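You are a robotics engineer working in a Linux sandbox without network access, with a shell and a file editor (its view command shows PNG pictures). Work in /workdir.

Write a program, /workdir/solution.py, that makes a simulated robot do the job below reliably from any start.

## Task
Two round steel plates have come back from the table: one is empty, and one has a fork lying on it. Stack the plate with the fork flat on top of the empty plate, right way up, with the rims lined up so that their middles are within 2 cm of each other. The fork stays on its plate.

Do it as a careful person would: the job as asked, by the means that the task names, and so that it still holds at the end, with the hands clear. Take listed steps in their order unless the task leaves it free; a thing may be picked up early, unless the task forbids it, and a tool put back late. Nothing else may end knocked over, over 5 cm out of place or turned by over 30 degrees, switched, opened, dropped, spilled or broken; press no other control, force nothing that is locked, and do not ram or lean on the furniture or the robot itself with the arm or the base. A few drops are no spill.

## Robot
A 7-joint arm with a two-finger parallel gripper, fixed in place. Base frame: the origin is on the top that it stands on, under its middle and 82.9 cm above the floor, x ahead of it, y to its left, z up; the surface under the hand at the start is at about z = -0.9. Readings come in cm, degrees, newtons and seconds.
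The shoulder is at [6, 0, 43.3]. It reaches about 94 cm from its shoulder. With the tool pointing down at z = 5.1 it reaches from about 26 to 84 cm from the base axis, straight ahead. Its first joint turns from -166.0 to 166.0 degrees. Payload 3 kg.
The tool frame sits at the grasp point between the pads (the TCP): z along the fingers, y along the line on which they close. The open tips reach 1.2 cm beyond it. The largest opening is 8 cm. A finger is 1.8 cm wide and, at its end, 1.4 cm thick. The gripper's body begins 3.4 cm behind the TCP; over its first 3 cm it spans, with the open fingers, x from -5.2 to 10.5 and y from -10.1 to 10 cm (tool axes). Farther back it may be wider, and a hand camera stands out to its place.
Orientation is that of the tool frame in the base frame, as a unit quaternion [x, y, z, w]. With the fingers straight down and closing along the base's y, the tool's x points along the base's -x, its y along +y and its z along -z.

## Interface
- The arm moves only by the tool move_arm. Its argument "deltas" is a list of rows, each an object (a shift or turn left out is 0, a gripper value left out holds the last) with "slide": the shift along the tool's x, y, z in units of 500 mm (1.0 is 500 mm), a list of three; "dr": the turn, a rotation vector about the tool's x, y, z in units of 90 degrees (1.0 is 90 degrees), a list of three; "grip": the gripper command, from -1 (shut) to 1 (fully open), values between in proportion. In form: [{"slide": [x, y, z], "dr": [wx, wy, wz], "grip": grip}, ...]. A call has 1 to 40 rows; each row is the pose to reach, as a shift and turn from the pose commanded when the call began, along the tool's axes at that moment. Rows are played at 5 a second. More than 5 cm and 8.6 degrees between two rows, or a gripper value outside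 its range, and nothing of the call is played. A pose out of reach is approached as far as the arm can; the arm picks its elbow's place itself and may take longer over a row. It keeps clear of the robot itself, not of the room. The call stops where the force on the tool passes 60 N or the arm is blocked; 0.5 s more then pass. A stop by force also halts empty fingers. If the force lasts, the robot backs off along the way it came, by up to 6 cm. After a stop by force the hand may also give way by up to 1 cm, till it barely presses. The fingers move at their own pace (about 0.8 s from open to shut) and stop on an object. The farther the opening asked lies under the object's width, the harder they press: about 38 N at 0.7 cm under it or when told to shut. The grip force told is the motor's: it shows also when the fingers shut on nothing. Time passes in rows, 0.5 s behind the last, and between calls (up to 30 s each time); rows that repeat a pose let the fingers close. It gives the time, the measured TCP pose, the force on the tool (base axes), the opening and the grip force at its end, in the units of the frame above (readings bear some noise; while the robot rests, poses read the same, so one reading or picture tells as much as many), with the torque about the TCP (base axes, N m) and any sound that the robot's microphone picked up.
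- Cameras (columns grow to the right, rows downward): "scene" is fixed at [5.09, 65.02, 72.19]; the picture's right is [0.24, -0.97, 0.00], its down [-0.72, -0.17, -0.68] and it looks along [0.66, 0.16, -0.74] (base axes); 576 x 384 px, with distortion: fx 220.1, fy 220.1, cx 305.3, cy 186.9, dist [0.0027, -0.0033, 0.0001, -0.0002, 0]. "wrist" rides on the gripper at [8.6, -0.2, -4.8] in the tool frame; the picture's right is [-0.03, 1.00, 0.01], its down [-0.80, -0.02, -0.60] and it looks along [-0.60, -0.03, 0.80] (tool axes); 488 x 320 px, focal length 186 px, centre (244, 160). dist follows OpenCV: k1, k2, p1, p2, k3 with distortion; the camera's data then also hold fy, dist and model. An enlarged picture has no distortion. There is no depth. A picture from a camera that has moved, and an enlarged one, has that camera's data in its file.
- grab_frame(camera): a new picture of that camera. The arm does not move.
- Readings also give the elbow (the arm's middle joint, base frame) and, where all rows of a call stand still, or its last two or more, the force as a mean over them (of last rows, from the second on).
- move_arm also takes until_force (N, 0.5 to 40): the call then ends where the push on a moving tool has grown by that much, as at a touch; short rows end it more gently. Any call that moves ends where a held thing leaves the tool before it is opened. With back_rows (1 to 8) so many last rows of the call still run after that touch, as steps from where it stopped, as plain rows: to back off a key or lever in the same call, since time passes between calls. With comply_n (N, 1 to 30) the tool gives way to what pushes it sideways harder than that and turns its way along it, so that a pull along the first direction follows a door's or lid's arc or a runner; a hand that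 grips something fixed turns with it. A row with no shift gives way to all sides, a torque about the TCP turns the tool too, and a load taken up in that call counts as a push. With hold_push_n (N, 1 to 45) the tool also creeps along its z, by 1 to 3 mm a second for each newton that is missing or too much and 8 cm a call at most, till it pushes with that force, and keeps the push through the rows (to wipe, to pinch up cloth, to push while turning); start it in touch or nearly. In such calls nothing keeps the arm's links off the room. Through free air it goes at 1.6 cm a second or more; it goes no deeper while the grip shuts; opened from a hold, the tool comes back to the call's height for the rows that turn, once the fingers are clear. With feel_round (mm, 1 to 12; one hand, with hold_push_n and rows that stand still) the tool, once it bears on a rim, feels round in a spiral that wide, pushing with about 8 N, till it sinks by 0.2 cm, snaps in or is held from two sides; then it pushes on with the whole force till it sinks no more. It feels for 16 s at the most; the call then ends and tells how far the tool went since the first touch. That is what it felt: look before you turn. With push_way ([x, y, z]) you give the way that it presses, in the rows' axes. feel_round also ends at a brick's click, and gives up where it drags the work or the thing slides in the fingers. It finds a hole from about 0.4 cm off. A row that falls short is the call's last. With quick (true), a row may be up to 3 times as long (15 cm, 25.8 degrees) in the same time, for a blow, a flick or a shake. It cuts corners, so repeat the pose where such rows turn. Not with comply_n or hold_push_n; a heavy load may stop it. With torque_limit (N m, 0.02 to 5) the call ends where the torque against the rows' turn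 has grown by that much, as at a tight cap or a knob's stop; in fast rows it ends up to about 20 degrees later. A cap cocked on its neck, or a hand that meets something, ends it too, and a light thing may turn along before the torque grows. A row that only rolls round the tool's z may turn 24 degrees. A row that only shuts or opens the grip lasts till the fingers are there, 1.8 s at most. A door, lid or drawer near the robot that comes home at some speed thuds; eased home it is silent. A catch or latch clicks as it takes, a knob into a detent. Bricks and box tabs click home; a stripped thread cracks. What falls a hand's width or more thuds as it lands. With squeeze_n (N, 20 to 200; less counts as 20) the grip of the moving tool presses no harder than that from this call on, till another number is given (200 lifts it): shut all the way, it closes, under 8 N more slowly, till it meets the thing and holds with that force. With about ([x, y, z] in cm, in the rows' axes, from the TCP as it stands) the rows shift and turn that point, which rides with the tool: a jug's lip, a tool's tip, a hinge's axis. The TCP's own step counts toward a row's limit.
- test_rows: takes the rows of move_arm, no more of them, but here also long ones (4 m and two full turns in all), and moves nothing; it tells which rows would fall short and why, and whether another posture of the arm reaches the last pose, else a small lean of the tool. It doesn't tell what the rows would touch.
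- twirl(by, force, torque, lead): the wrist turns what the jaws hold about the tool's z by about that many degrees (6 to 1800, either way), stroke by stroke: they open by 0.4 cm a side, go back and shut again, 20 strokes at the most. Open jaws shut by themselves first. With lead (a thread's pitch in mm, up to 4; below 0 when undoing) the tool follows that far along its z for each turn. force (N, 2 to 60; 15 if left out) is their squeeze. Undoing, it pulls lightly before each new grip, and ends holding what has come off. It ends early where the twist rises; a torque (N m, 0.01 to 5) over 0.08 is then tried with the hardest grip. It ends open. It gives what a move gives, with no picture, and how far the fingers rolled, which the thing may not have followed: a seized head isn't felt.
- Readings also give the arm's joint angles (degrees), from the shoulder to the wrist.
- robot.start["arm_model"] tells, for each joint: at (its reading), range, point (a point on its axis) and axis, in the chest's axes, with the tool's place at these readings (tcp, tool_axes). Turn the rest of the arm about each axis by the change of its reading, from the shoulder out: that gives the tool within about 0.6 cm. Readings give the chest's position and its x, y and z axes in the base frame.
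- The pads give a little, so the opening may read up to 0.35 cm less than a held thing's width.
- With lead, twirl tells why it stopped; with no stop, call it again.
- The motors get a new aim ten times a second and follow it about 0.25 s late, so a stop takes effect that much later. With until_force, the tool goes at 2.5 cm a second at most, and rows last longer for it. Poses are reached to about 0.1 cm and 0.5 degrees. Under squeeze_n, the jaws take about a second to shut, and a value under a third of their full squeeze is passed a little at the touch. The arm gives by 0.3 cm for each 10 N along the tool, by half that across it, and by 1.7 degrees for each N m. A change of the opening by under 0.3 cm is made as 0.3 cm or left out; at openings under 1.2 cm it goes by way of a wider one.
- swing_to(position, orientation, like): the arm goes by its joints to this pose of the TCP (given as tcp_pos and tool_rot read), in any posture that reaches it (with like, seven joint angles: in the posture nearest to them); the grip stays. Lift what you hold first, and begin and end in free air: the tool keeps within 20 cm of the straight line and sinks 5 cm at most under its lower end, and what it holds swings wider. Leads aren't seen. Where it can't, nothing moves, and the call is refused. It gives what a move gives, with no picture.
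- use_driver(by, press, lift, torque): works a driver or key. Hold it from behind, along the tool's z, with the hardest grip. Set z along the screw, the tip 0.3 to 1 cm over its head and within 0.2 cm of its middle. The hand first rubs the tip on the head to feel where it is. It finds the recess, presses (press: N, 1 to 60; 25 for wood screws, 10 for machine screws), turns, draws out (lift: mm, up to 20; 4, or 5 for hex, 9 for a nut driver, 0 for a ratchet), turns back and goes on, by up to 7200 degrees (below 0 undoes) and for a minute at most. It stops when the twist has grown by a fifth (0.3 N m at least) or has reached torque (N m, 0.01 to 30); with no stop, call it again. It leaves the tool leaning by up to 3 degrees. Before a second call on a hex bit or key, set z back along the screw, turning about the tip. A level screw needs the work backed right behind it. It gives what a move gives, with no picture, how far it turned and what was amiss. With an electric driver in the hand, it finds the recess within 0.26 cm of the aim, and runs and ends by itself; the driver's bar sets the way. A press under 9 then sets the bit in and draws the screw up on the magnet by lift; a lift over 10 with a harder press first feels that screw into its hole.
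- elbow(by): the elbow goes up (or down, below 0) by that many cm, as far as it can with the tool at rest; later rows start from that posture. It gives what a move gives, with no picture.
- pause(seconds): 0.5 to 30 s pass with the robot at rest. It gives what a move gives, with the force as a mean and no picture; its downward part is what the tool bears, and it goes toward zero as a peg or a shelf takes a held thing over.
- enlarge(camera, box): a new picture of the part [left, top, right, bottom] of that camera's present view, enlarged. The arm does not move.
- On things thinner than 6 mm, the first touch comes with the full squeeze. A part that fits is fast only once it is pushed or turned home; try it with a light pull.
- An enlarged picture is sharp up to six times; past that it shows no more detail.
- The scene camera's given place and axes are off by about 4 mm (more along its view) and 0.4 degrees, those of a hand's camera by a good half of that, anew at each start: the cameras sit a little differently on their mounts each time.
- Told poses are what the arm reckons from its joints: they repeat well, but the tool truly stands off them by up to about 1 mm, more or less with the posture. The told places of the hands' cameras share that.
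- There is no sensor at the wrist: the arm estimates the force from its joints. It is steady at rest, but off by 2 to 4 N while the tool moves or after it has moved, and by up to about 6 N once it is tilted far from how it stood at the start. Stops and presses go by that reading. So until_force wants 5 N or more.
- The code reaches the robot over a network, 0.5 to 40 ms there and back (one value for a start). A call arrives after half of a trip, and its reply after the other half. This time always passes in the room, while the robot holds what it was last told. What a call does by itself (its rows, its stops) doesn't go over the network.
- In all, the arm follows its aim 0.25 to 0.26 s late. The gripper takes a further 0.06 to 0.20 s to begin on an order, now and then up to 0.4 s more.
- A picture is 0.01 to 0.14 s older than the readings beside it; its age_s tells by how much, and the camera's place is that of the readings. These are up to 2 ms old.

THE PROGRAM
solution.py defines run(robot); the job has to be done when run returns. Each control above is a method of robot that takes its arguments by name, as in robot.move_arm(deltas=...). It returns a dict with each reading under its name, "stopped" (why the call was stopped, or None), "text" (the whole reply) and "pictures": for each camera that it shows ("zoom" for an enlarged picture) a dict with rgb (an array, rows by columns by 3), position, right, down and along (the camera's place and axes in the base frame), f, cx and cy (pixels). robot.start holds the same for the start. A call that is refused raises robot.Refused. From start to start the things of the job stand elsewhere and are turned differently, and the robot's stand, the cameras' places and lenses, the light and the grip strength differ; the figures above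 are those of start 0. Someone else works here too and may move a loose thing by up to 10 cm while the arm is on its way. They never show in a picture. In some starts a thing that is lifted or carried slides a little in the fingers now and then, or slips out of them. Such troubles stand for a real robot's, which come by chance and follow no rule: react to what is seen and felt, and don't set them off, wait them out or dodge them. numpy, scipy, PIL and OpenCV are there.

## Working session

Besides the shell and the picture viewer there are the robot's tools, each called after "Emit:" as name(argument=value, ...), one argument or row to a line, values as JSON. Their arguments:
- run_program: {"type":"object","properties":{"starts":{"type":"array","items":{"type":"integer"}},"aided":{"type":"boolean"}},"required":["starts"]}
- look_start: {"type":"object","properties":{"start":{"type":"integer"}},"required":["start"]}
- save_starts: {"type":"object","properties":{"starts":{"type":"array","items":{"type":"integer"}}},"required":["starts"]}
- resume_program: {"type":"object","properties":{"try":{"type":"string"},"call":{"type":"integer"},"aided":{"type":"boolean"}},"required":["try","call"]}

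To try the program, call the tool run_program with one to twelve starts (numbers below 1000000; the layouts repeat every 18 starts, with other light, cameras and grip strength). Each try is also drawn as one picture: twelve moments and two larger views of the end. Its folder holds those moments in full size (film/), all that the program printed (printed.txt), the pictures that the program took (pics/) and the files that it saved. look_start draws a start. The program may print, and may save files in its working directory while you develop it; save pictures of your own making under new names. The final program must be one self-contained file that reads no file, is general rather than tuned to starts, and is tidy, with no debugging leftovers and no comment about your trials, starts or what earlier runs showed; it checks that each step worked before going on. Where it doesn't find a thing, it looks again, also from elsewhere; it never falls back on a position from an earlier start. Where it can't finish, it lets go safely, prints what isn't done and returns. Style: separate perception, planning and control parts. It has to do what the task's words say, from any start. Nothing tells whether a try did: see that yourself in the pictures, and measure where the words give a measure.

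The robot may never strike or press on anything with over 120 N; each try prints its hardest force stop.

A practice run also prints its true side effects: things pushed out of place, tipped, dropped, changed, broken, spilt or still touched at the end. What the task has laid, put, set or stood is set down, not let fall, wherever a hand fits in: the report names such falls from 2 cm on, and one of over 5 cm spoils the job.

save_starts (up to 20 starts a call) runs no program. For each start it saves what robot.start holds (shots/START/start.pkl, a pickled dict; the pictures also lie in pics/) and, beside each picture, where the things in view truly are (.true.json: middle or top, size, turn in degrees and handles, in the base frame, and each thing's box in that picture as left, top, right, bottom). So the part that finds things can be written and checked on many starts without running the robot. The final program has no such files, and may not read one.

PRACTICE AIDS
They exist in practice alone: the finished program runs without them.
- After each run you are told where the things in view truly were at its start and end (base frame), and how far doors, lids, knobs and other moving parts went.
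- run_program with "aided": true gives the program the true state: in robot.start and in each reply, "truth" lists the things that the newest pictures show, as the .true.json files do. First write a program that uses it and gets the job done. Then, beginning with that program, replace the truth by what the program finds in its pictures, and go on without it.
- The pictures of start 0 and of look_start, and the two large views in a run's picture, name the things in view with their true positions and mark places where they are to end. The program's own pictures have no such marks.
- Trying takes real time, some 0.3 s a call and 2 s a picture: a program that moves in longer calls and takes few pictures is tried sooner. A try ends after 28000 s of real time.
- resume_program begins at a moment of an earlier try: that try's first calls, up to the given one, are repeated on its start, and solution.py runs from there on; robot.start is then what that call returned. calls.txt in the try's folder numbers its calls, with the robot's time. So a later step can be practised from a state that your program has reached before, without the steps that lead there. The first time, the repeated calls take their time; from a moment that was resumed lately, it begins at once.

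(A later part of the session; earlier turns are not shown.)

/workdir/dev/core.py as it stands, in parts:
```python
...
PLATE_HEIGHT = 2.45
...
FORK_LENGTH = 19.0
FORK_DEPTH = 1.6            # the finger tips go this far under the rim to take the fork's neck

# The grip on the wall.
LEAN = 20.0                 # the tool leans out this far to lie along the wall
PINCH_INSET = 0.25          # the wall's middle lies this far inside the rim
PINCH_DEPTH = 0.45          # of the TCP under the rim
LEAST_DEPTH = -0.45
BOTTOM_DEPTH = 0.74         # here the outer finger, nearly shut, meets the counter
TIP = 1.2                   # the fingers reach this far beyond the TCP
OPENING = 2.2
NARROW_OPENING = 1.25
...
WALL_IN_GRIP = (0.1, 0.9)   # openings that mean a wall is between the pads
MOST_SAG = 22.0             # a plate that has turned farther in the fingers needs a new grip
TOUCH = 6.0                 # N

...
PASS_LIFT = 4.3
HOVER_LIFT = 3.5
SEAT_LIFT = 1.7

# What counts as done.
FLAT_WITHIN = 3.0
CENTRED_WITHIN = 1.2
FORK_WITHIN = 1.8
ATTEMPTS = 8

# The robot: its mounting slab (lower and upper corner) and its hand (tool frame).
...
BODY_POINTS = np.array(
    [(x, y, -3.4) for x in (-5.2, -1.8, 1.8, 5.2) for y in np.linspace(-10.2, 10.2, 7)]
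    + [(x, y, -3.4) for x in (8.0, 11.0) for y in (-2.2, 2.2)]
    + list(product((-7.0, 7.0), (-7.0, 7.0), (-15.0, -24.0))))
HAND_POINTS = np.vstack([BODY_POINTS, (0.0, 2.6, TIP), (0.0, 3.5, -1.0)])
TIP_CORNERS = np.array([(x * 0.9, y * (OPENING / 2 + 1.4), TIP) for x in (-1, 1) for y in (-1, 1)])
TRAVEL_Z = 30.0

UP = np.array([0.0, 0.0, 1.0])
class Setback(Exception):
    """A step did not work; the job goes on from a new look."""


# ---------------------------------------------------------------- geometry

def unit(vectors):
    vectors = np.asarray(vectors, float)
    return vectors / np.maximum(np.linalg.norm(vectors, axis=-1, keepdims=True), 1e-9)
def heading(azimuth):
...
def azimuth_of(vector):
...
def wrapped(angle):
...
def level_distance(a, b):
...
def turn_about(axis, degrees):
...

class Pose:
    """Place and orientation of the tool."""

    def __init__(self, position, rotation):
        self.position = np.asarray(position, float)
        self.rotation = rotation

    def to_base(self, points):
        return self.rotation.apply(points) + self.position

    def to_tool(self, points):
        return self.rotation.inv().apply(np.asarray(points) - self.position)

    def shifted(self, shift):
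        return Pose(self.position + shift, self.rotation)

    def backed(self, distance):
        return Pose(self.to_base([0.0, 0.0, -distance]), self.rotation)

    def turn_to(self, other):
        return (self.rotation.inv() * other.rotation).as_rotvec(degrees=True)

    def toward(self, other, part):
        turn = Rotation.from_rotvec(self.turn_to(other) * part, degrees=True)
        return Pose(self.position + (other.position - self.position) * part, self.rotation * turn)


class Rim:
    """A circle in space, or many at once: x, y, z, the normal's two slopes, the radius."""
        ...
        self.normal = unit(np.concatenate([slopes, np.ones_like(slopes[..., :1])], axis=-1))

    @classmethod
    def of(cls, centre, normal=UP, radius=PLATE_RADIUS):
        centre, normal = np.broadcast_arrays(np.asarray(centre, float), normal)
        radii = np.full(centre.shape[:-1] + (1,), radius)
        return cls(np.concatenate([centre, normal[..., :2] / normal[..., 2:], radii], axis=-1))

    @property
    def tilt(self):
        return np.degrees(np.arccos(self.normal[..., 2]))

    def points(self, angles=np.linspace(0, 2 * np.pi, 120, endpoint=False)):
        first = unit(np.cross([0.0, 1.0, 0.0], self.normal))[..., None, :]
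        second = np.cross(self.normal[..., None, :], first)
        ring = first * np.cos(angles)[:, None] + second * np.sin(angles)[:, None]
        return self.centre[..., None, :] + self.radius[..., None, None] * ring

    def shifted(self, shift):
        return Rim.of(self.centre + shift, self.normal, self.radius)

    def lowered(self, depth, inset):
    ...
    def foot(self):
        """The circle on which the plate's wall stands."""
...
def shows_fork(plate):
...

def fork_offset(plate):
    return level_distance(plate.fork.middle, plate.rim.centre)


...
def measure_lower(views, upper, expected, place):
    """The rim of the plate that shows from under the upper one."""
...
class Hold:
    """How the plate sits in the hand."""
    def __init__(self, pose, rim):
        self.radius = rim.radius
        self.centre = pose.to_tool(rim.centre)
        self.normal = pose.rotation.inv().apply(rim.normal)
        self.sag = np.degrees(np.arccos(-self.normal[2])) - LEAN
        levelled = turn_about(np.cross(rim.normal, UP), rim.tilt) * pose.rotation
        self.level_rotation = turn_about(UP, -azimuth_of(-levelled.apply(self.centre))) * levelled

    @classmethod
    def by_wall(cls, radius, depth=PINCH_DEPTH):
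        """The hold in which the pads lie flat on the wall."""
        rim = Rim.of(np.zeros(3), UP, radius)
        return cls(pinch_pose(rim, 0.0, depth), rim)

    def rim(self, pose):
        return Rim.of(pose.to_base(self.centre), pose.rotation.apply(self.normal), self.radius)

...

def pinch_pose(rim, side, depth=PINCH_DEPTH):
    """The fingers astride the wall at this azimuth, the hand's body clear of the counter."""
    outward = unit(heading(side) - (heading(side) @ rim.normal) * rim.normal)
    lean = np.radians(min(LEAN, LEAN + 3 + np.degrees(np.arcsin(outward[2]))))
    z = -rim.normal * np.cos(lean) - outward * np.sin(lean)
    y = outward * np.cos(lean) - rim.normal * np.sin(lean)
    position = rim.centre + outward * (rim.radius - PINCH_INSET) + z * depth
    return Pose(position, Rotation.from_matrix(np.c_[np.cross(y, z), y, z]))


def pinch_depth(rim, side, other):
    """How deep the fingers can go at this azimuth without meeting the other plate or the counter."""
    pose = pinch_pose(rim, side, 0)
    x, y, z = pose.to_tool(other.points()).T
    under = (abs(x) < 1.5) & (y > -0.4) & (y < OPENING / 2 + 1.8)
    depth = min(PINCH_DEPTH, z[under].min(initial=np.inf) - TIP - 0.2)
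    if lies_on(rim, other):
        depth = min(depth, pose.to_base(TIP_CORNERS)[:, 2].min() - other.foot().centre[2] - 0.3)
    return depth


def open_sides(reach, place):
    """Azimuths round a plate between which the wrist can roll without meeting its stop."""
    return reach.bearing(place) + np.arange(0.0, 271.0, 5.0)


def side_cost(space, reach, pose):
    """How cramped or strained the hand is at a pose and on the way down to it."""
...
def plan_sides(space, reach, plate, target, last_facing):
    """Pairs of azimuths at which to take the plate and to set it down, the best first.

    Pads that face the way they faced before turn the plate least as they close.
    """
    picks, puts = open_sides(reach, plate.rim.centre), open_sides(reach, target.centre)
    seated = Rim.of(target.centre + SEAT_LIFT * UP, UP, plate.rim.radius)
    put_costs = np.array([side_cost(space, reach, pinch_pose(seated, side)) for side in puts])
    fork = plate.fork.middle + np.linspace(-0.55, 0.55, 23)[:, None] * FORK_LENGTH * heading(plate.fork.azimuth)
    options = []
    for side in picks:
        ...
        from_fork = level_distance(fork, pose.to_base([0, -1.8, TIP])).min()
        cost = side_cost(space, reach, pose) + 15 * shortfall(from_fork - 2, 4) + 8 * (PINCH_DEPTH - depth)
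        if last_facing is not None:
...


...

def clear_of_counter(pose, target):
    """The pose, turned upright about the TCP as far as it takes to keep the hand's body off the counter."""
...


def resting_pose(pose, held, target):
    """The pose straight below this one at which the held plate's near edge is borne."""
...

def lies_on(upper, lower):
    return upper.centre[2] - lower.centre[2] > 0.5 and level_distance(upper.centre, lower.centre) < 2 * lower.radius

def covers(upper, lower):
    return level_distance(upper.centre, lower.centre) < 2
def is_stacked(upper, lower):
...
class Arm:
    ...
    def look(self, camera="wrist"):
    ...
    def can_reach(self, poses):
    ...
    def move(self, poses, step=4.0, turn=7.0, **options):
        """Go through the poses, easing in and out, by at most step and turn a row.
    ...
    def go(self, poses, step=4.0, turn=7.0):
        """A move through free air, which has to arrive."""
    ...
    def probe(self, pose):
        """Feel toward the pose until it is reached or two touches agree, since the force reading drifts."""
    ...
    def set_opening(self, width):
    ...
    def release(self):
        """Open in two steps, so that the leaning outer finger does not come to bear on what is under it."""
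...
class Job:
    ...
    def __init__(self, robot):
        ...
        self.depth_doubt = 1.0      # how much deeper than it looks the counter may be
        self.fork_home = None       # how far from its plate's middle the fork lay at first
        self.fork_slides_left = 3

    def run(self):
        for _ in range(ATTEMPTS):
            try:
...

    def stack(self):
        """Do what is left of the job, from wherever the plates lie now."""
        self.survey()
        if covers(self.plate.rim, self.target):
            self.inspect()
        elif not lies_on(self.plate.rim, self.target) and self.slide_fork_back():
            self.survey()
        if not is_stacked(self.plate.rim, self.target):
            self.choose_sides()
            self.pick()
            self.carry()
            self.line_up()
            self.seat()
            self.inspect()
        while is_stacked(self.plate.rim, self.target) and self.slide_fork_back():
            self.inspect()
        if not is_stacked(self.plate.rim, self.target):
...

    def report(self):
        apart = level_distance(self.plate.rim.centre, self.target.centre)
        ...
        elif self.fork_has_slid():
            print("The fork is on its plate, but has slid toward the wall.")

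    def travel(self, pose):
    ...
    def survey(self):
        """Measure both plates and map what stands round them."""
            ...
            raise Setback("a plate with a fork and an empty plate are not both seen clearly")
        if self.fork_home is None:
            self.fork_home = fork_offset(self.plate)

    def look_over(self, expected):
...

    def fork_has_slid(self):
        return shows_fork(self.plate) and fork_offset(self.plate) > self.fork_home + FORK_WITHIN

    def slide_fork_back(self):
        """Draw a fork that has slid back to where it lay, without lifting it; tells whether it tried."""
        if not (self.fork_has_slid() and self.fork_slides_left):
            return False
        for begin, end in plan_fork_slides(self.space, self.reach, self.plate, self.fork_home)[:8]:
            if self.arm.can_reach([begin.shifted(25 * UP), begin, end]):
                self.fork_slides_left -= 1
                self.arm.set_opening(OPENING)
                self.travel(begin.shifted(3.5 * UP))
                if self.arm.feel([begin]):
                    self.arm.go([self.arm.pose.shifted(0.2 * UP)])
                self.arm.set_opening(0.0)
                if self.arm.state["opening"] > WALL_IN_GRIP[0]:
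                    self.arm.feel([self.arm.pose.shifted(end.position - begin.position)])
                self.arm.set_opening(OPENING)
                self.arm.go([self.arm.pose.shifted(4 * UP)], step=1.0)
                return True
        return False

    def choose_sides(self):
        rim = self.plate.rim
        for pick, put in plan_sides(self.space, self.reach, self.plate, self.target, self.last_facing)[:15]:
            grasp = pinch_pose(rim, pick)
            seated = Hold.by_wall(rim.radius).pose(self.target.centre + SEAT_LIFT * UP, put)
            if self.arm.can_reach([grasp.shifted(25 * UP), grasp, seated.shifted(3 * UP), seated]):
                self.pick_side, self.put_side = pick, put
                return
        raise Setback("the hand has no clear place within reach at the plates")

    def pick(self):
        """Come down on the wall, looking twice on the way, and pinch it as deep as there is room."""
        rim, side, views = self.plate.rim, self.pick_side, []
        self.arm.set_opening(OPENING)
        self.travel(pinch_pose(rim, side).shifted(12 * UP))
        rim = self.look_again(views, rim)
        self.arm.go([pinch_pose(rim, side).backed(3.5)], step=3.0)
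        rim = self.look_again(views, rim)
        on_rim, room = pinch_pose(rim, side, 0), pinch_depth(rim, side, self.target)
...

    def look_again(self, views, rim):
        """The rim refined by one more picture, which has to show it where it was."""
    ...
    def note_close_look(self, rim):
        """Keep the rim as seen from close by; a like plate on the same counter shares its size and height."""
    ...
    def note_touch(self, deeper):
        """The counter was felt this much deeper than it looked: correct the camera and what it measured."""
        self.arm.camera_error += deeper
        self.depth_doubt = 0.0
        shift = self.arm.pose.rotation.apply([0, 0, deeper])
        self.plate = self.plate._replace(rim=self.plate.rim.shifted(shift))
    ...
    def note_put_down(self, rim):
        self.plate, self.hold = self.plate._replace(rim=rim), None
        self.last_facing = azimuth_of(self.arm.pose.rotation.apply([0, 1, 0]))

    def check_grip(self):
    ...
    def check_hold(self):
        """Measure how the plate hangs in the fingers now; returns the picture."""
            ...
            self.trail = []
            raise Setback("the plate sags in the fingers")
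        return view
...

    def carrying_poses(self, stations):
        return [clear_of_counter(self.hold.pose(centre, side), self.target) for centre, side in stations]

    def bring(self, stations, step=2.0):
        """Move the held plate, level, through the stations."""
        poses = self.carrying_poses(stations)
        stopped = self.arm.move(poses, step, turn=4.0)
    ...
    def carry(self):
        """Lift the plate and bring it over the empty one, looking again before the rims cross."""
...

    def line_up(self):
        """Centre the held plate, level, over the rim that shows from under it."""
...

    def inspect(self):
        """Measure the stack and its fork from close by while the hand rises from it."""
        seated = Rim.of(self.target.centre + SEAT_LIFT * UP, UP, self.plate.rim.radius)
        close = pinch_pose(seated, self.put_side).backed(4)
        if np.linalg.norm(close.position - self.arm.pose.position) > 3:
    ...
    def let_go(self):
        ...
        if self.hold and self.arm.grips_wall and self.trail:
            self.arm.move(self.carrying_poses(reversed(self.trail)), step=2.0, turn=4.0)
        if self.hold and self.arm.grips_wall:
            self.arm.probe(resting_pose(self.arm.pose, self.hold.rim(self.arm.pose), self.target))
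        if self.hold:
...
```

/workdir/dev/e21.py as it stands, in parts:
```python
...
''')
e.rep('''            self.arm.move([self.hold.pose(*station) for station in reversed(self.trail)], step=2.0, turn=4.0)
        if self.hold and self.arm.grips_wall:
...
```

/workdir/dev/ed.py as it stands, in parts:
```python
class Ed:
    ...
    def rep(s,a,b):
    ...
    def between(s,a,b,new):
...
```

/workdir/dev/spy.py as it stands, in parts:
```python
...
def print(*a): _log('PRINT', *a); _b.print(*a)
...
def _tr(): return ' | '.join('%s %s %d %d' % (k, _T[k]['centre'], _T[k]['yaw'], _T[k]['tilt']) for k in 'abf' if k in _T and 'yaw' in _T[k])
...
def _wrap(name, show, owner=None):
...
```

```bash
cd /workdir/dev && cat ed.py && python3 - <<'E'
from ed import *
e=Ed()
e.rep('''FORK_DEPTH = 1.6            # the finger tips go this far under the rim to take the fork's neck
''','''FORK_DEPTH = 1.6            # the finger tips go this far under the rim to take the fork's neck
FORK_OPENING = 3.2
''')
e.rep('''PINCH_DEPTH = 0.45          # of the TCP under the rim
LEAST_DEPTH = -0.45
BOTTOM_DEPTH = 0.74         # here the outer finger, nearly shut, meets the counter
''','''FULL_DEPTH = 0.74           # of the TCP under the rim: the outer finger, nearly shut, meets the counter
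LEAST_DEPTH = -0.85
''')
e.rep('''MOST_SAG = 22.0             # a plate that has turned farther in the fingers needs a new grip
''','''MOST_SAG = 6.5              # a plate that has turned farther in the fingers goes on turning
''')
e.rep('''HOVER_LIFT = 3.5
''','''HOVER_LIFT = 3.5
SLIDE_LIFT = 2.8
''')
e.rep('''FORK_WITHIN = 1.8
ATTEMPTS = 8
''','''FORK_WITHIN = 3.2
ATTEMPTS = 12
''')
e.rep('''TIP_CORNERS = np.array([(x * 0.9, y * (OPENING / 2 + 1.4), TIP) for x in (-1, 1) for y in (-1, 1)])
''','')
e.rep('''    """A step did not work; the job goes on from a new look."""

''','''    """A step did not work; the job goes on from a new look."""


class Sag(Setback):
    """The fingers still hold the plate's wall, but cannot keep the plate level."""

''')
e.rep('''class Pose:
''','''def tip_corners(opening):
    return np.array([(x * 0.9, y * (opening / 2 + 1.4), TIP) for x in (-1, 1) for y in (-1, 1)])


class Pose:
''')
e.rep('''def fork_offset(plate):
    return level_distance(plate.fork.middle, plate.rim.centre)
''','''def fork_way_back(plate, first, plate_turn):
    """The shift and the turn that put the fork as it lay at first, on a plate that has since been turned."""
    home = plate.rim.centre + turn_about(UP, plate_turn).apply(first.fork.middle - first.rim.centre)
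    return home - plate.fork.middle, wrapped(2 * (first.fork.azimuth + plate_turn - plate.fork.azimuth)) / 2
''')
e.rep("def by_wall(cls, radius, depth=PINCH_DEPTH):","def by_wall(cls, radius, depth=FULL_DEPTH):")
e.rep('''    def rim(self, pose):
        return Rim.of(pose.to_base''','''    def without_sag(self):
        """The hold once the plate's far edge is borne."""
        pose = self.pose(np.zeros(3), 0.0)
        return Hold(Pose(pose.position, pose.rotation * turn_about([-1, 0, 0], self.sag)), self.rim(pose))

    def rim(self, pose):
        return Rim.of(pose.to_base''')
e.rep("self.sag = np.degrees(np.arccos(-self.normal[2])) - LEAN","self.sag = np.degrees(np.arctan2(-self.normal[1], -self.normal[2])) - LEAN")
e.rep("def pinch_pose(rim, side, depth=PINCH_DEPTH):","def pinch_pose(rim, side, depth=0.0):")
e.between("def pinch_depth(","def open_sides(",'''def pinch_depth(rim, side, other):
    """How deep the fingers can go at this azimuth before they meet the other plate or the counter."""
    pose = pinch_pose(rim, side)
    x, y, z = pose.to_tool(other.points()).T
    under = (abs(x) < 1.5) & (y > -0.4) & (y < NARROW_OPENING / 2 + 2)
    depth = min(FULL_DEPTH, z[under].min(initial=np.inf) - TIP)
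    if lies_on(rim, other):
        depth = min(depth, pose.to_base(tip_corners(NARROW_OPENING))[:, 2].min() - other.foot().centre[2])
    return depth


''')
e.rep("8 * (PINCH_DEPTH - depth)","8 * (FULL_DEPTH - depth)")
e.between("def clear_of_counter(","def lies_on(",'''def resting_pose(hold, pose, target):
    """The pose below this one at which the held plate's near edge is borne."""
    centre = hold.rim(pose).centre
    lift = np.interp(level_distance(centre, target.centre), [0.5, 1.5, target.radius - 1, target.radius + 1],
                     [SEAT_LIFT, PLATE_HEIGHT, PLATE_HEIGHT, -0.2])
    return hold.without_sag().pose(np.r_[centre[:2], target.centre[2] + lift], azimuth_of(pose.position - centre))


def seating_poses(hold, target, side, steps):
    """Poses for steps of: shift toward the hand, height over the seat, dip of the far edge."""
    return [hold.pose(target.centre + heading(side) * back + UP * (SEAT_LIFT + height), side, dip)
            for back, height, dip in steps]


def fork_pose(rim, place, side, tip, roll):
    """The open finger tips just over the plate's floor at this place, closing along the azimuth side."""
    rotation = Rotation.from_euler("ZYX", [side - 90, 180 + tip, roll], degrees=True)
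    rim_z = rim.centre[2] - (place - rim.centre)[:2] @ rim.numbers[3:5]
    lowest = rotation.apply(tip_corners(FORK_OPENING))[:, 2].min()
    return Pose(np.r_[(place - rotation.apply([0, 0, TIP]))[:2], rim_z - FORK_DEPTH - lowest], rotation)


def plan_fork_slides(space, reach, plate, shift, turn):
    """Pairs of poses, the best first, that slide the fork by its neck; pads that close askew begin the turn."""
    rim, fork = plate
    sides = open_sides(reach, rim.centre)
    options = []
    for across, skew, tip, roll in product((-90, 90), (0, np.clip(turn, -30, 30)), range(-24, 25, 6), range(-12, 13, 4)):
        side = sides[0] + (fork.azimuth + across + turn - sides[0]) % 360
        first_side = side - turn + skew
        ends = [fork_pose(rim, fork.middle, first_side, tip, roll), fork_pose(rim, fork.middle + shift, side, tip, roll)]
        cost = max(side_cost(space, reach, end) for end in ends) + (tip / 15) ** 2 + (roll / 6) ** 2 + (skew / 15) ** 2
        clear_of_rim = all(((end.to_base(BODY_POINTS) - rim.centre) @ rim.normal).min() > 0.6 for end in ends)
        if cost < 15 and clear_of_rim and sides[0] <= first_side and max(first_side, side) <= sides[-1]:
            options.append((cost, ends))
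    return [ends for _, ends in sorted(options, key=lambda option: option[0])]


''')
e.rep('''# What counts as done.''','''# Steps into the lower plate: shift toward the hand, height over the seat, dip of the far edge.
FAR_EDGE_FIRST = ((0.7, 1.7, 3.0), (0.7, 0.8, 3.0), (0.0, 0.55, 3.0), (-0.1, 0.35, 1.0), (0.0, 0.2, 0.0), (0.0, -0.05, 0.0))
OVER_NEAR_RIM = ((0.7, 0.6, 0.0), (0.4, 0.3, 0.0), (0.2, 0.0, 0.0))

# What counts as done.''')
e.rep('''def seating_poses(hold, target, side, steps):
    """Poses for steps of: shift toward the hand, height over the seat, dip of the far edge."""
''','''def seating_poses(hold, target, side, steps):
''')
e.rep('''        self.fork_home = None       # how far from its plate's middle the fork lay at first
        self.fork_slides_left = 3
''','''        self.first_sight = None     # the plate with the fork as it lay at first
        self.plate_turn = 0.0       # how far the hand has turned it since
        self.fork_slides_left = 6
''')
e.between("    def stack(self):","    def report(",'''    def stack(self):
        """Do what is left of the job, from wherever the plates lie now."""
        self.survey()
        if covers(self.plate.rim, self.target):
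            self.check_stack()
        elif not lies_on(self.plate.rim, self.target) and self.slide_fork_back():
            self.survey()
        if not is_stacked(self.plate.rim, self.target):
            self.choose_sides()
            self.pick()
            self.place()
            self.check_stack()
        if not is_stacked(self.plate.rim, self.target):
            raise Setback("the plate does not lie flat and centred")

''')
e.rep('''            print("The fork is on its plate, but has slid toward the wall.")''','''            print("The fork is on its plate, but no longer lies as it did.")''')
e.rep('''        if self.fork_home is None:
            self.fork_home = fork_offset(self.plate)
''','''        self.first_sight = self.first_sight or self.plate
''')
e.between("    def fork_has_slid(","    def look_again(",'''    def fork_has_slid(self):
        shift, turn = fork_way_back(self.plate, self.first_sight, self.plate_turn)
        at_ends = np.linalg.norm(shift) + np.radians(abs(turn)) * FORK_LENGTH / 2
        return shows_fork(self.plate) and at_ends > FORK_WITHIN

    def slide_fork_back(self):
        """Draw a fork that has slid back to where it lay, without lifting it; tells whether it tried."""
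        if not (self.fork_has_slid() and self.fork_slides_left):
            return False
        way_back = fork_way_back(self.plate, self.first_sight, self.plate_turn)
        for begin, end in plan_fork_slides(self.space, self.reach, self.plate, *way_back)[:12]:
            if self.arm.can_reach([begin.shifted(25 * UP), begin, end]):
                self.fork_slides_left -= 1
                self.arm.set_opening(FORK_OPENING)
                self.travel(begin.shifted(3.5 * UP))
                if self.arm.probe(begin):
                    self.arm.go([self.arm.pose.shifted(0.2 * UP)])
                self.arm.set_opening(0.0)
                if self.arm.state["opening"] > WALL_IN_GRIP[0]:
                    self.arm.probe(end.shifted(self.arm.pose.position - begin.position))
                self.arm.set_opening(OPENING)
                self.arm.go([self.arm.pose.shifted(4 * UP)], step=1.0)
                return True
        return False

    def choose_sides(self):
        rim = self.plate.rim
        for pick, put in plan_sides(self.space, self.reach, self.plate, self.target, self.last_facing)[:15]:
            grasp = pinch_pose(rim, pick, FULL_DEPTH)
            seated = Hold.by_wall(rim.radius).pose(self.target.centre + SEAT_LIFT * UP, put)
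            if self.arm.can_reach([grasp.shifted(25 * UP), grasp, seated.shifted(3 * UP), seated]):
                self.pick_side, self.put_side = pick, put
                return
        raise Setback("the hand has no clear place within reach at the plates")

    def pick(self):
        """Come down on the wall, looking twice on the way, and pinch it as deep as there is room."""
        rim, side, views = self.plate.rim, self.pick_side, []
        self.arm.set_opening(OPENING)
        self.travel(pinch_pose(rim, side).shifted(11.5 * UP))
        rim = self.look_again(views, rim)
        self.arm.go([pinch_pose(rim, side).backed(3)], step=3.0)
        rim = self.look_again(views, rim)
        on_rim, room = pinch_pose(rim, side), pinch_depth(rim, side, self.target)
        stands_free = room == FULL_DEPTH and not lies_on(rim, self.target) and not covers(rim, self.target)
        astride = max(room - FULL_DEPTH, LEAST_DEPTH)
        if self.arm.probe(pinch_pose(rim, side, astride)) and on_rim.to_tool(self.arm.pose.position)[2] < astride - 0.5:
            raise Setback("the fingers met something before they were astride the wall")
        self.arm.set_opening(NARROW_OPENING)
        touched = self.arm.probe(pinch_pose(rim, side, room + self.depth_doubt))
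        deeper = on_rim.to_tool(self.arm.pose.position)[2] - room
        if touched:
            self.arm.go([self.arm.pose.backed(0.1)])
        self.arm.set_opening(0.0)
        if not self.arm.grips_wall:
            raise Setback("the fingers did not close on the plate's wall")
        self.note_close_look(rim)
        if stands_free and touched:
            self.note_touch(deeper)
        depth = pinch_pose(self.plate.rim, side).to_tool(self.arm.pose.position)[2]
        self.hold, self.trail = Hold.by_wall(rim.radius, depth), []

''')
e.rep("        self.depth_doubt = 0.0\n","        self.depth_doubt = 0.35\n")
e.rep('''        self.plate, self.hold = self.plate._replace(rim=rim), None
''','''        self.plate, self.hold = self.plate._replace(rim=rim), None
        self.plate_turn += azimuth_of(self.arm.pose.position - rim.centre) - self.pick_side
''')
e.rep('''            raise Setback("the plate sags in the fingers")''','''            raise Sag("the plate sags in the fingers")''')
e.rep('''    def carrying_poses(self, stations):
        return [clear_of_counter(self.hold.pose(centre, side), self.target) for centre, side in stations]

''','')
e.rep("poses = self.carrying_poses(stations)","poses = [self.hold.pose(*station) for station in stations]")
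e.rep("self.arm.move(self.carrying_poses(reversed(self.trail)), step=2.0, turn=4.0)","self.arm.move([self.hold.pose(*station) for station in reversed(self.trail)], step=2.0, turn=4.0)")
e.between("    def line_up(self):","    def inspect(",'''    def find_target_below(self, view, spread):
        """Measure the empty plate anew where it shows from under the held one; tells whether it does."""
        fit = measure_lower([view], self.hold.rim(self.arm.pose), self.target, spread)
        shows = fit.score > 0.6 and fit.seen > 0.08
        if shows:
            self.target = fit.rim
        return shows

    def line_up(self):
        """Centre the held plate, level, over the empty one."""
        for attempt in range(5):
            if not self.find_target_below(self.check_hold(), 0.3 if attempt else 1.2):
                raise Setback("the empty plate is not seen under the held one")
            held = self.hold.rim(self.arm.pose)
            if attempt and level_distance(held.centre, self.target.centre) < 0.5 and held.tilt < 1 + attempt:
                return
            self.bring([(self.target.centre + HOVER_LIFT * UP, self.put_side)], step=0.7)
        self.trail = []
        raise Setback("the rims do not line up")

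    def slide_over(self):
        """Let the lower rim bear a sagging plate, and slide it on that rim to just short of its seat."""
        centre = self.hold.rim(self.arm.pose).centre
        side = self.put_side + wrapped(azimuth_of(self.arm.pose.position - centre) - self.put_side)
        self.find_target_below(self.arm.look(), 1.2)
        self.hold = self.hold.without_sag()
        end = self.target.centre + SLIDE_LIFT * UP + heading(self.put_side)
        self.bring([(np.r_[centre[:2], end[2]] + heading(side), side), (end, self.put_side)], step=0.7)

    def lower(self, steps):
        """Lower the held plate until something bears; returns how far it still is over its seat."""
        self.trail = []
        poses = seating_poses(self.hold, self.target, self.put_side, steps)
        self.arm.move(poses, step=0.3, turn=1.0, until_force=1.5 * TOUCH)
        self.check_grip()
        return self.hold.rim(self.arm.pose).centre[2] - self.target.centre[2] - SEAT_LIFT

    def seat(self, steps):
        """Lower the plate into the other, gripping higher where the outer finger meets the lower rim first."""
        gap = self.lower(steps)
        if gap > 1.3:
            raise Setback("the plate was stopped above the empty one")
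        if gap > 0.15:
            rim = self.hold.rim(self.arm.pose)
            self.arm.release()
            self.arm.go([self.arm.pose.backed(gap)])
            self.arm.set_opening(0.0)
            self.hold = Hold(self.arm.pose, rim)
            self.check_grip()
            self.check_hold()
            self.lower(steps[-2:])
        self.note_put_down(self.hold.rim(self.arm.pose))
        self.arm.release()
        self.arm.go([self.arm.pose.backed(4)], step=0.8)

    def place(self):
        """Set the plate into the empty one; if it sags with its far edge already over that one, slide it in."""
        try:
            self.carry()
            self.line_up()
        except Sag:
            far_edge = 2 * self.hold.rim(self.arm.pose).centre - self.arm.pose.position
            if level_distance(far_edge, self.target.centre) > self.target.radius - 2 and not covers(self.hold.rim(self.arm.pose), self.target):
                raise
            self.slide_over()
            self.seat(OVER_NEAR_RIM)
        else:
            self.seat(FAR_EDGE_FIRST)

    def check_stack(self):
        self.inspect()
        while covers(self.plate.rim, self.target) and self.slide_fork_back():
            self.inspect()

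''')
e.rep("close = pinch_pose(seated, self.put_side).backed(4)","close = pinch_pose(seated, self.put_side).backed(3.6)")
e.rep("resting_pose(self.arm.pose, self.hold.rim(self.arm.pose), self.target)","resting_pose(self.hold, self.arm.pose, self.target)")
E
grep -n "PINCH_DEPTH\|BOTTOM_DEPTH\|TIP_CORNERS\|fork_home\|fork_offset\|clear_of_counter" core.py; python3 - <<'E'
from core import *
h=Hold.by_wall(12.5,0.3); print(h.sag)
p=h.pose(np.zeros(3),40.); 
r=h.rim(Pose(p.position,p.rotation*turn_about([-1,0,0],9))); print(r.centre, r.tilt)
s=Hold(p,r); print(s.sag, s.without_sag().sag, s.without_sag().centre-h.centre)
E
```

```text
class Ed:
    def __init__(s,f='/workdir/dev/core.py'): s.f=f; s.s=open(f).read()
    def rep(s,a,b):
        assert s.s.count(a)==1,(s.s.count(a),a)
        s.s=s.s.replace(a,b); open(s.f,'w').write(s.s)
    def between(s,a,b,new):
        i=s.s.index(a);j=s.s.index(b,i); s.s=s.s[:i]+new+s.s[j:]; open(s.f,'w').write(s.s)
0.0
[ 0.08078282  0.06778484 -1.90374183] 8.999999999999984
8.999999999999996 3.552713678800501e-15 [-4.43582410e-16  3.55271368e-15  0.00000000e+00]
```

```bash
cd /workdir/dev && python3 - <<'E'
from ed import *
e=Ed()
e.rep('''            far_edge = 2 * self.hold.rim(self.arm.pose).centre - self.arm.pose.position
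            if level_distance(far_edge, self.target.centre) > self.target.radius - 2 and not covers(self.hold.rim(self.arm.pose), self.target):
''','''            if not is_borne(self.hold.rim(self.arm.pose), self.arm.pose, self.target):
''')
e.rep('''def covers(upper, lower):''','''def is_borne(held, pose, lower):
    """Whether the held plate's middle or its far edge is well over the lower plate."""
    return level_distance([held.centre, 2 * held.centre - pose.position], lower.centre).min() < lower.radius - 3


def covers(upper, lower):''')
e.s=e.s.replace("self.hold.rim(self.arm.pose)","self.held")
e.rep('''    def run(self):
        for _ in range(ATTEMPTS):''','''    @property
    def held(self):
        return self.hold.rim(self.arm.pose)

    def run(self):
        for _ in range(ATTEMPTS):''')
E
cat >> spy.py <<'E'
def _fk(o, a):
    sh, tu = fork_way_back(a[0].plate, a[0].first_sight, a[0].plate_turn)
    t = ' true %s %d' % (np.subtract(_T['a']['centre'], _T['f']['centre'])[:2], wrapped(_T['a']['yaw'] - _T['f']['yaw'])) if 'f' in _T else ''
    return '%s %s %d' % (o, sh[:2], tu) + t
_wrap('fork_has_slid', _fk, Job)
_wrap('slide_over', lambda o, a: print('SLID', _tr()), Job)
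E
cd .. && (cat dev/core.py dev/spy.py dev/drop.py; echo "_RANGE=(1,24)") > solution.py
```

```text
(no output)
```

Emit:
run_program(
  starts=[28,10,5,19],
  aided=true,
)

```text
start 28: the program ran to its end; ended at 142 s after 111 calls; force stops 0; side effects: none; picture: runs/024_start28/film.png
truly, at the start (base frame, cm): steel plate middle [33.1, 35.0, 1.1], turned -132.0 degrees; steel plate middle [75.2, 49.9, 1.1], turned -44.0 degrees; rice tin lid middle [55.4, -2.9, 9.4], turned -175.0 degrees; rice tin middle [55.4, -2.9, 4.9], turned -175.0 degrees; rice cooker plug middle [78.7, -12.0, 20.9], turned -132.0 degrees; rice cooker lid middle [76.5, 8.1, 17.6], turned -132.0 degrees; small tea tin lid middle [68.0, -15.2, 4.9], turned -146.0 degrees; red gas valve middle [54.9, -29.0, 19.7], turned to 0.0 degrees (shut 90.0, open 0.0); lump of jaggery middle [44.0, -8.9, 1.6], turned -173.0 degrees; tea pan middle [49.9, 11.8, 4.8], turned -132.0 degrees; lump of jaggery middle [40.7, -6.9, 1.6], turned -162.0 degrees; small tea tin middle [68.0, -15.2, 2.6], turned -146.0 degrees; jaggery bowl middle [41.4, -9.5, 1.7], turned 172.0 degrees; lump of jaggery middle [42.1, -12.1, 1.5], turned -175.0 degrees; rice cooker heat dial middle [68.3, 15.4, 5.1], turned to 210.0 degrees (shut 210.0, open 0.0); lump of jaggery middle [38.8, -10.1, 1.8], turned -175.0 degrees
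truly, at the end (base frame, cm): steel plate middle [75.6, 50.4, 2.8], turned -120.0 degrees; steel plate middle [75.6, 50.4, 1.1], turned -44.0 degrees; fork middle [75.7, 50.6, 3.1], turned -118.0 degrees; small steel bowl middle [58.0, 33.0, 1.9], turned -130.0 degrees; blender speed dial middle [88.1, 35.3, 8.4], turned to 0.0 degrees (shut 0.0, open 120.0); kitchen spray bottle middle [97.6, 51.9, 11.1], turned -171.0 degrees; sponge middle [67.9, 82.9, 1.5]; kitchen spray bottle trigger middle [100.6, 52.3, 17.9], turned to -0.0 degrees (shut 0.0, open 20.0); blender jug middle [93.3, 27.3, 25.2], turned -132.0 degrees; blender lid middle [95.0, 29.1, 36.1], turned -132.0 degrees; dish cloth middle [90.0, 70.3, 0.0], its own corners [[89.3, 86.9, 0.0], [73.8, 70.4, 0.1], [90.4, 54.6, 0.0], [105.9, 71.1, 0.0]], 100% lying open; blender middle [95.0, 29.1, 7.4], turned -132.0 degrees; tea strainer middle [43.0, 22.0, 2.3], turned -132.0 degrees
truly, parts that move: red gas valve turns from 90 (shut) to 0 (open) degrees: 0 at the start, 0 to 0 on the way, 0 at the end; rice cooker heat dial turns from 210 (shut) to 0 (open) degrees: 210 at the start, 210 to 210 on the way, 210 at the end; blender speed dial turns from 0 (shut) to 120 (open) degrees: 0 at the start, 0 to 0 on the way, 0 at the end; kitchen spray bottle trigger turns from 0 (shut) to 20 (open) degrees: -0 at the start, -0 to -0 on the way, -0 at the end
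DROP 7.5 a [68.9, 53.6, 3.7] -128 3 | b [75.2, 49.9, 1.1] -44 0 | f [69.0, 53.8, 3.9] -127 3 0.26
SLID a [75.8, 50.7, 2.6] -125 5 | b [75.9, 50.2, 1.1] -45 0 | f [75.9, 50.8, 2.9] -124 5
Setback: the plate slipped out of the fingers.
The plates are stacked: middles 0.1 cm apart, tilt 0.5 degrees.
TRUE [0.  0.  1.7] tilt 0 fork [0.1 0.2 0.3]

start 10: the program ran to its end; ended at 129 s after 95 calls; force stops 0; side effects: plate was pushed out of place; picture: runs/024_start10/film.png
truly, at the start (base frame, cm): steel plate middle [33.1, 35.0, 1.1], turned -132.0 degrees; steel plate middle [75.2, 49.9, 1.1], turned -44.0 degrees; fork middle [33.1, 35.0, 1.4], turned -132.0 degrees; steel tumbler middle [32.4, 10.6, 4.5], turned -113.0 degrees; tea strainer middle [43.0, 22.0, 2.3], turned -132.0 degrees
truly, at the end (base frame, cm): steel plate middle [83.2, 47.7, 2.8], turned -119.0 degrees; steel plate middle [83.2, 47.6, 1.1], turned -57.0 degrees; fork middle [82.3, 47.3, 3.1], turned -112.0 degrees; blender speed dial middle [88.1, 35.3, 8.4], turned to 0.0 degrees (shut 0.0, open 120.0); small steel bowl middle [58.0, 33.0, 1.9], turned -130.0 degrees; kitchen spray bottle middle [101.0, 52.6, 11.1], turned -164.0 degrees; blender middle [95.0, 29.1, 7.4], turned -132.0 degrees; dish cloth middle [90.1, 70.4, 0.0], its own corners [[89.2, 86.9, 0.0], [73.9, 70.1, 0.1], [90.8, 54.7, 0.0], [106.0, 71.4, 0.1]], 100% lying open; sponge middle [67.9, 82.9, 1.5]; tea pan middle [49.9, 11.8, 4.8], turned -132.0 degrees; rice cooker middle [76.5, 8.1, 7.5], turned -132.0 degrees
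truly, parts that move: rice cooker heat dial turns from 210 (shut) to 0 (open) degrees: 210 at the start, 210 to 210 on the way, 210 at the end; blender speed dial turns from 0 (shut) to 120 (open) degrees: 0 at the start, 0 to 0 on the way, 0 at the end
DROP 22.0 a [53.5, 54.7, 1.1] -127 0 | b [83.3, 47.6, 1.2] -57 0 | f [52.6, 54.4, 1.4] -121 0 0.0
Setback: the plate slipped out of the fingers.
MOVED kitchen spray bottle [97.6, 51.9, 11.1] [101.0, 52.6, 11.1]
The plates are stacked: middles 0.1 cm apart, tilt 1.4 degrees.
TRUE [0.  0.1 1.7] tilt 1 fork [-0.9 -0.4  0.3]

start 5: the program ran to its end; ended at 272 s after 192 calls; force stops 0; side effects: none; picture: runs/024_start5/film.png
truly, at the start (base frame, cm): steel plate middle [30.8, 30.3, 0.5], turned -135.0 degrees; steel plate middle [68.2, 38.2, 0.5], turned 140.0 degrees; tea pan middle [50.0, 4.2, 4.1], turned -127.0 degrees; tea strainer middle [39.9, 16.8, 1.5], turned -135.0 degrees; small steel bowl middle [52.0, 26.0, 1.2], turned -135.0 degrees; rice cooker heat dial middle [64.8, 8.8, 4.4], turned to 210.0 degrees (shut 210.0, open 0.0); rice cooker lid middle [72.6, 1.0, 17.0], turned -135.0 degrees; steel tumbler middle [30.7, 3.2, 3.8], turned -147.0 degrees; rice cooker middle [72.6, 1.0, 6.8], turned -135.0 degrees; fork middle [30.8, 30.3, 0.7], turned -135.0 degrees; rice tin lid middle [47.8, -15.9, 8.7], turned -175.0 degrees; rice tin middle [47.8, -15.9, 4.2], turned -175.0 degrees; steel tumbler middle [24.7, -7.2, 3.8], turned -130.0 degrees; lump of jaggery middle [34.9, -14.3, 0.8], turned -121.0 degrees; rice cooker plug middle [73.6, -19.2, 20.2], turned -135.0 degrees; lump of jaggery middle [36.3, -17.8, 0.7], turned -123.0 degrees
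truly, at the end (base frame, cm): steel plate middle [67.8, 37.5, 2.1], turned -136.0 degrees; steel plate middle [67.7, 37.5, 0.5], turned 143.0 degrees; fork middle [68.0, 38.1, 2.4], turned -131.0 degrees; small steel bowl middle [52.0, 26.0, 1.2], turned -135.0 degrees; sponge middle [68.8, 70.7, 0.8]; blender speed dial middle [85.7, 27.5, 7.7], turned to 0.0 degrees (shut 0.0, open 120.0); top left drawer unit drawer middle [53.5, 35.6, -13.7], slid to 0.0 (shut 0.0, open 47.5); dish cloth middle [89.5, 62.4, -0.7], its own corners [[89.8, 79.0, -0.7], [73.4, 63.3, -0.6], [89.1, 46.6, -0.7], [105.5, 62.2, -0.6]], 100% lying open; blender jug middle [90.5, 19.2, 24.5], turned -135.0 degrees; rice cooker heat dial middle [64.8, 8.8, 4.4], turned to 210.0 degrees (shut 210.0, open 0.0); tea strainer middle [40.0, 16.7, 1.6], turned -135.0 degrees
truly, parts that move: rice cooker heat dial turns from 210 (shut) to 0 (open) degrees: 210 at the start, 210 to 210 on the way, 210 at the end; blender speed dial turns from 0 (shut) to 120 (open) degrees: 0 at the start, 0 to 0 on the way, 0 at the end; blender drive turns from 0 (shut) to 180 (open) degrees: -0 at the start, -0 to -0 on the way, -0 at the end; top left drawer unit drawer slides from 0 (shut) to 475 (open) mm: 0 at the start, 0 to 0 on the way, 0 at the end; second left drawer unit drawer slides from 0 (shut) to 475 (open) mm: 0 at the start, 0 to 0 on the way, 0 at the end; top sink unit drawer slides from 0 (shut) to 475 (open) mm: 0 at the start, 0 to 0 on the way, 0 at the end; kitchen spray bottle trigger turns from 0 (shut) to 20 (open) degrees: -0 at the start, -0 to -0 on the way, -0 at the end
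Setback: the plate slipped out of the fingers.
DROP 5.8 a [65.5, 43.1, 3.0] -137 5 | b [68.1, 38.3, 0.5] 140 0 | f [69.4, 39.0, 2.8] -136 5 0.29
Setback: the plate does not lie flat and centred.
Setback: the hand has no clear place within reach at the plates.
The plates are stacked: middles 0.0 cm apart, tilt 0.8 degrees.
TRUE [0.1 0.  1.6] tilt 1 fork [0.2 0.6 0.3]

start 19: the program ran to its end; ended at 196 s after 141 calls; force stops 0; side effects: none; picture: runs/024_start19/film.png
truly, at the start (base frame, cm): steel plate middle [31.4, 33.1, 1.0], turned -134.0 degrees; steel plate middle [73.7, 43.8, 1.0], turned 48.0 degrees; small steel bowl middle [56.0, 31.9, 1.8], turned -96.0 degrees; rice cooker heat dial middle [66.0, 12.5, 4.9], turned to 210.0 degrees (shut 210.0, open 0.0); tea pan middle [48.7, 8.9, 4.7], turned -149.0 degrees; tea strainer middle [42.7, 20.7, 2.2], turned -127.0 degrees; blender speed dial middle [86.4, 31.7, 8.2], turned to 0.0 degrees (shut 0.0, open 120.0); rice cooker lid middle [74.0, 4.9, 17.5], turned -134.0 degrees; top left drawer unit drawer middle [54.0, 39.0, -13.2], slid to 0.0 (shut 0.0, open 47.5); fork middle [31.4, 33.1, 1.2], turned -134.0 degrees; blender jug middle [91.4, 23.5, 25.0], turned -134.0 degrees; rice cooker middle [74.0, 4.8, 7.4], turned -134.0 degrees; blender middle [93.1, 25.3, 7.2], turned -134.0 degrees; steel tumbler middle [31.2, 5.7, 4.3], turned -122.0 degrees; sponge middle [67.4, 71.7, 1.4]
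truly, at the end (base frame, cm): steel plate middle [73.8, 43.7, 2.7], turned -145.0 degrees; steel plate middle [73.7, 43.8, 1.0], turned 48.0 degrees; fork middle [74.3, 44.3, 2.9], turned -141.0 degrees; small steel bowl middle [56.0, 31.9, 1.8], turned -96.0 degrees; sponge middle [67.4, 71.7, 1.4]; blender speed dial middle [86.4, 31.7, 8.2], turned to 0.0 degrees (shut 0.0, open 120.0); top left drawer unit drawer middle [54.0, 39.0, -13.2], slid to 0.0 (shut 0.0, open 47.5); dish cloth middle [89.3, 66.7, -0.2], its own corners [[89.2, 83.3, -0.2], [73.1, 67.2, -0.1], [89.3, 50.9, -0.2], [105.3, 67.0, -0.1]], 100% lying open; blender jug middle [91.4, 23.5, 25.0], turned -134.0 degrees; kitchen spray bottle middle [100.8, 51.8, 11.0], turned -158.0 degrees; rice cooker heat dial middle [66.0, 12.5, 4.9], turned to 210.0 degrees (shut 210.0, open 0.0); kitchen spray bottle trigger middle [103.7, 53.0, 17.8], turned to -0.0 degrees (shut 0.0, open 20.0); blender middle [93.1, 25.3, 7.2], turned -134.0 degrees; tea strainer middle [42.7, 20.7, 2.2], turned -127.0 degrees; tea pan middle [48.7, 8.9, 4.7], turned -149.0 degrees
truly, parts that move: rice cooker heat dial turns from 210 (shut) to 0 (open) degrees: 210 at the start, 210 to 210 on the way, 210 at the end; blender speed dial turns from 0 (shut) to 120 (open) degrees: 0 at the start, 0 to 0 on the way, 0 at the end; top left drawer unit drawer slides from 0 (shut) to 475 (open) mm: 0 at the start, 0 to 0 on the way, 0 at the end; kitchen spray bottle trigger turns from 0 (shut) to 20 (open) degrees: -0 at the start, -0 to -0 on the way, -0 at the end; blender drive turns from 0 (shut) to 180 (open) degrees: -0 at the start, -0 to -0 on the way, -0 at the end; second left drawer unit drawer slides from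 0 (shut) to 475 (open) mm: 0 at the start, 0 to 0 on the way, 0 at the end; top sink unit drawer slides from 0 (shut) to 475 (open) mm: 0 at the start, 0 to 0 on the way, 0 at the end
Setback: the plate slipped out of the fingers.
DROP 16.6 a [60.4, 52.8, 2.8] -143 11 | b [73.7, 43.8, 1.0] 48 0 | f [59.1, 54.1, 2.7] -136 11 0.0
Setback: the plate slipped out of the fingers.
The plates are stacked: middles 0.0 cm apart, tilt 1.3 degrees.
TRUE [ 0.1 -0.1  1.7] tilt 1 fork [0.5 0.6 0.2]
```

```bash
cd /workdir && cat > dev/v.sh <<'E'
python3 /workdir/dev/lg.py $1 $2 $3 | grep -E "^move|PRINT|plan_sides|measure_held|fork_has|note_touch|^test" | grep -v "every row is in" | sed -E 's/ J \[[^]]*\]//; s/ F \[[^]]*\]//; s/move n[0-9]+ //; s/the force on the tool//; s/ [0-9.]+s / /; s/ r 12...//' | cut -c1-${4:-105}
E
bash dev/v.sh 024_start5 0 400
```

```text
t0.7 [48.52 14.84 23.75] op 8.01 a [30.8 30.3 0.5] -135 0 | b [68.2 38.2 0.5] 140 0 | f [30.8 30.3 0.7] -
## fork_has_slid False [0. 0.] 0 true [0. 0.] 0
## plan_sides [130.74 131.57 135.74 136.57]
t32.4 [22.8 39.46 1.07] op 1.27 STOP4  
t33.6 [22.8 39.46 1.08] op 1.25 STOP3  
t35.8 [22.81 39.46 1.19] op 0.29 a [30.0 29.9 0.5] -139 0 | b [68.2 38.2 0.5] 140 0 | f [30.2 30.2 0.7] -
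## note_touch deeper -0.33 grip 47 erra [0.71 0.33 0.09] tilt 0.2/0
t37.5 [22.82 39.43 3.05] op 0.0 STOP5 the held thing left th a [31.2 28.3 0.5] -140 0 | b [68.2 38.2 0.5]
PRINT Setback: the plate slipped out of the fingers.
## fork_has_slid False [-0.17 -0.13] 2 true [-0.2 -0.3] -3
## plan_sides [128.35 131.57 133.35 131.57]
t81.8 [23.64 37.72 1.1] op 1.22 STOP6  
t83.2 [23.77 37.73 1.09] op 1.22 STOP4  
t84.5 [23.74 37.74 1.09] op 1.22 STOP4  
t86.7 [23.74 37.75 1.19] op 0.26 a [30.9 28.2 0.5] -141 0 | b [68.2 38.2 0.5] 140 0 | f [31.2 28.6 0.7] -
## note_touch deeper 0.03 grip 47 erra [0.26 0.01 0.07] tilt 0.2/0
t88.2 [23.56 37.76 3.03] op 0.26 a [30.8 28.2 2.3] -141 0 | b [68.2 38.2 0.5] 140 0 | f [31.1 28.5 2.5] -
## measure_held erra [-0.12 -0.08 0.11] tilt 0.3/0 q 0.91 depth 0.63
t92.3 [35.41 55.47 5.47] op 0.26 a [43.0 46.2 4.8] -139 0 | b [68.2 38.2 0.5] 140 0 | f [43.2 46.6 5.0] -
## measure_held erra [-0.11 -0.07 0.1 ] tilt 0.2/0 q 0.81 depth 0.65
t96.0 [57.5 52.25 5.52] op 0.26 a [65.4 43.3 4.8] -137 0 | b [68.2 38.2 0.5] 140 0 | f [65.6 43.6 5.0] -1
t96.9 [57.49 52.25 5.51] op 1.27 a [65.7 42.8 2.8] -137 6 | b [68.2 38.2 0.5] 140 0 | f [68.3 39.5 2.6] -
t98.6 [57.49 52.25 5.51] op 0.29 a [65.5 43.1 3.0] -137 5 | b [68.1 38.3 0.5] 140 0 | f [69.4 39.0 2.8] -
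PRINT DROP 5.8 a [65.5 43.1 3.0] -137 5 | b [68.1 38.3 0.5] 140 0 | f [69.4 39.0 2.8] -136 5 0.29
t100.1 [60.02 47.09 5.49] op 0.29 a [68.1 38.0 3.1] -136 4 | b [68.1 38.2 0.5] 140 0 | f [71.9 33.9 3.0] 
## measure_held erra [-0.23 -0.08 0.29] tilt 4.4/4 q 0.82 depth 0.02
t101.9 [60.0 47.2 5.23] op 0.29 a [68.3 38.1 3.8] -135 0 | b [68.1 38.2 0.5] 140 0 | f [72.2 34.1 4.0] -1
## measure_held erra [-0.12 -0.12 0.1 ] tilt 0.3/0 q 0.88 depth -0.17
t106.8 [59.93 47.33 3.62] op 0.29 a [68.3 38.3 2.4] -135 2 | b [68.1 38.2 0.5] 140 0 | f [72.2 34.2 2.7] 
t107.8 [59.94 47.34 3.63] op 0.75 a [68.4 38.3 2.1] -136 4 | b [68.1 38.2 0.5] 140 0 | f [72.2 34.3 2.4] 
## fork_has_slid True [-2.15 4.96] 3 true [-3.8 4. ] -1
t124.8 [70.49 33.72 3.16] op 0.65 a [68.4 38.0 2.1] -135 4 | b [68.1 37.9 0.5] 141 0 | f [71.1 34.3 2.4] 
t129.6 [68.29 38.68 3.2] op 0.65 a [68.4 38.0 2.0] -136 4 | b [68.1 37.9 0.5] 141 0 | f [68.9 39.3 2.4] -
t130.5 [68.28 38.68 3.2] op 2.24 a [68.4 37.9 2.0] -136 4 | b [68.1 37.9 0.5] 141 0 | f [68.8 39.3 2.3] -
## fork_has_slid False [0.58 -0.25] 0 true [-0.4 -1.4] -4
PRINT Setback: the plate does not lie flat and centred.
## fork_has_slid False [0.58 -0.25] 0 true [-0.4 -1.4] -4
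## plan_sides []
PRINT Setback: the hand has no clear place within reach at the plates.
## fork_has_slid False [0.58 -0.25] 0 true [-0.4 -1.4] -4
## plan_sides [131.3 131.35 126.3 131.35]
t227.7 [60.16 47.15 3.1] op 0.26 a [67.8 37.5 2.1] -139 3 | b [67.6 37.6 0.5] 143 0 | f [63.8 41.0 2.1] -
t229.6 [60.05 47.05 6.0] op 0.26 a [67.6 37.5 3.9] -139 3 | b [67.7 37.5 0.5] 143 0 | f [63.6 41.0 4.4] -
## measure_held erra [-0.05 -0.09 0.16] tilt 3.3/3 q 0.87 depth -0.17
t231.1 [60.09 47.11 6.27] op 0.26 a [67.8 37.6 4.8] -139 0 | b [67.7 37.5 0.5] 143 0 | f [63.7 41.0 5.0] 
## measure_held erra [-0.05 -0.13 0.14] tilt 0.3/0 q 0.94 depth -0.17
t233.0 [59.84 47.03 6.26] op 0.26 a [68.0 37.8 4.7] -136 0 | b [67.7 37.5 0.5] 143 0 | f [63.7 41.1 4.9] 
## measure_held erra [-0.14 -0.06 0.1 ] tilt 0.3/0 q 0.95 depth -0.21
t234.9 [59.41 46.58 5.45] op 0.26 a [67.7 37.5 3.9] -136 0 | b [67.7 37.5 0.5] 143 0 | f [63.4 40.7 4.2] 
## measure_held erra [-0.14 -0.14 0.17] tilt 0.1/0 q 0.90 depth -0.19
t238.9 [59.58 46.67 3.69] op 0.26 a [67.8 37.6 2.2] -136 1 | b [67.8 37.5 0.5] 143 0 | f [63.6 40.8 2.4] 
t239.8 [59.59 46.68 3.71] op 0.73 a [67.9 37.6 2.2] -136 1 | b [67.8 37.5 0.5] 143 0 | f [63.6 40.8 2.4] 
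## fork_has_slid True [4.68 -2.87] 0 true [4.3 -3.2] -4
t256.5 [63.31 40.94 3.41] op 0.6 a [67.8 37.6 2.2] -136 1 | b [67.7 37.5 0.5] 143 0 | f [63.4 41.0 2.4] -
t261.2 [67.93 38.04 3.44] op 0.6 a [67.8 37.5 2.1] -136 1 | b [67.7 37.5 0.5] 143 0 | f [68.0 38.1 2.4] -
## fork_has_slid False [0.61 -0.23] -2 true [-0.2 -0.6] -5
PRINT The plates are stacked: middles 0.0 cm apart tilt 0.8 degrees.
## fork_has_slid False [0.61 -0.23] -2 true [-0.2 -0.6] -5
PRINT TRUE [0.1 0. 1.6] tilt 1 fork [0.2 0.6 0.3]
```

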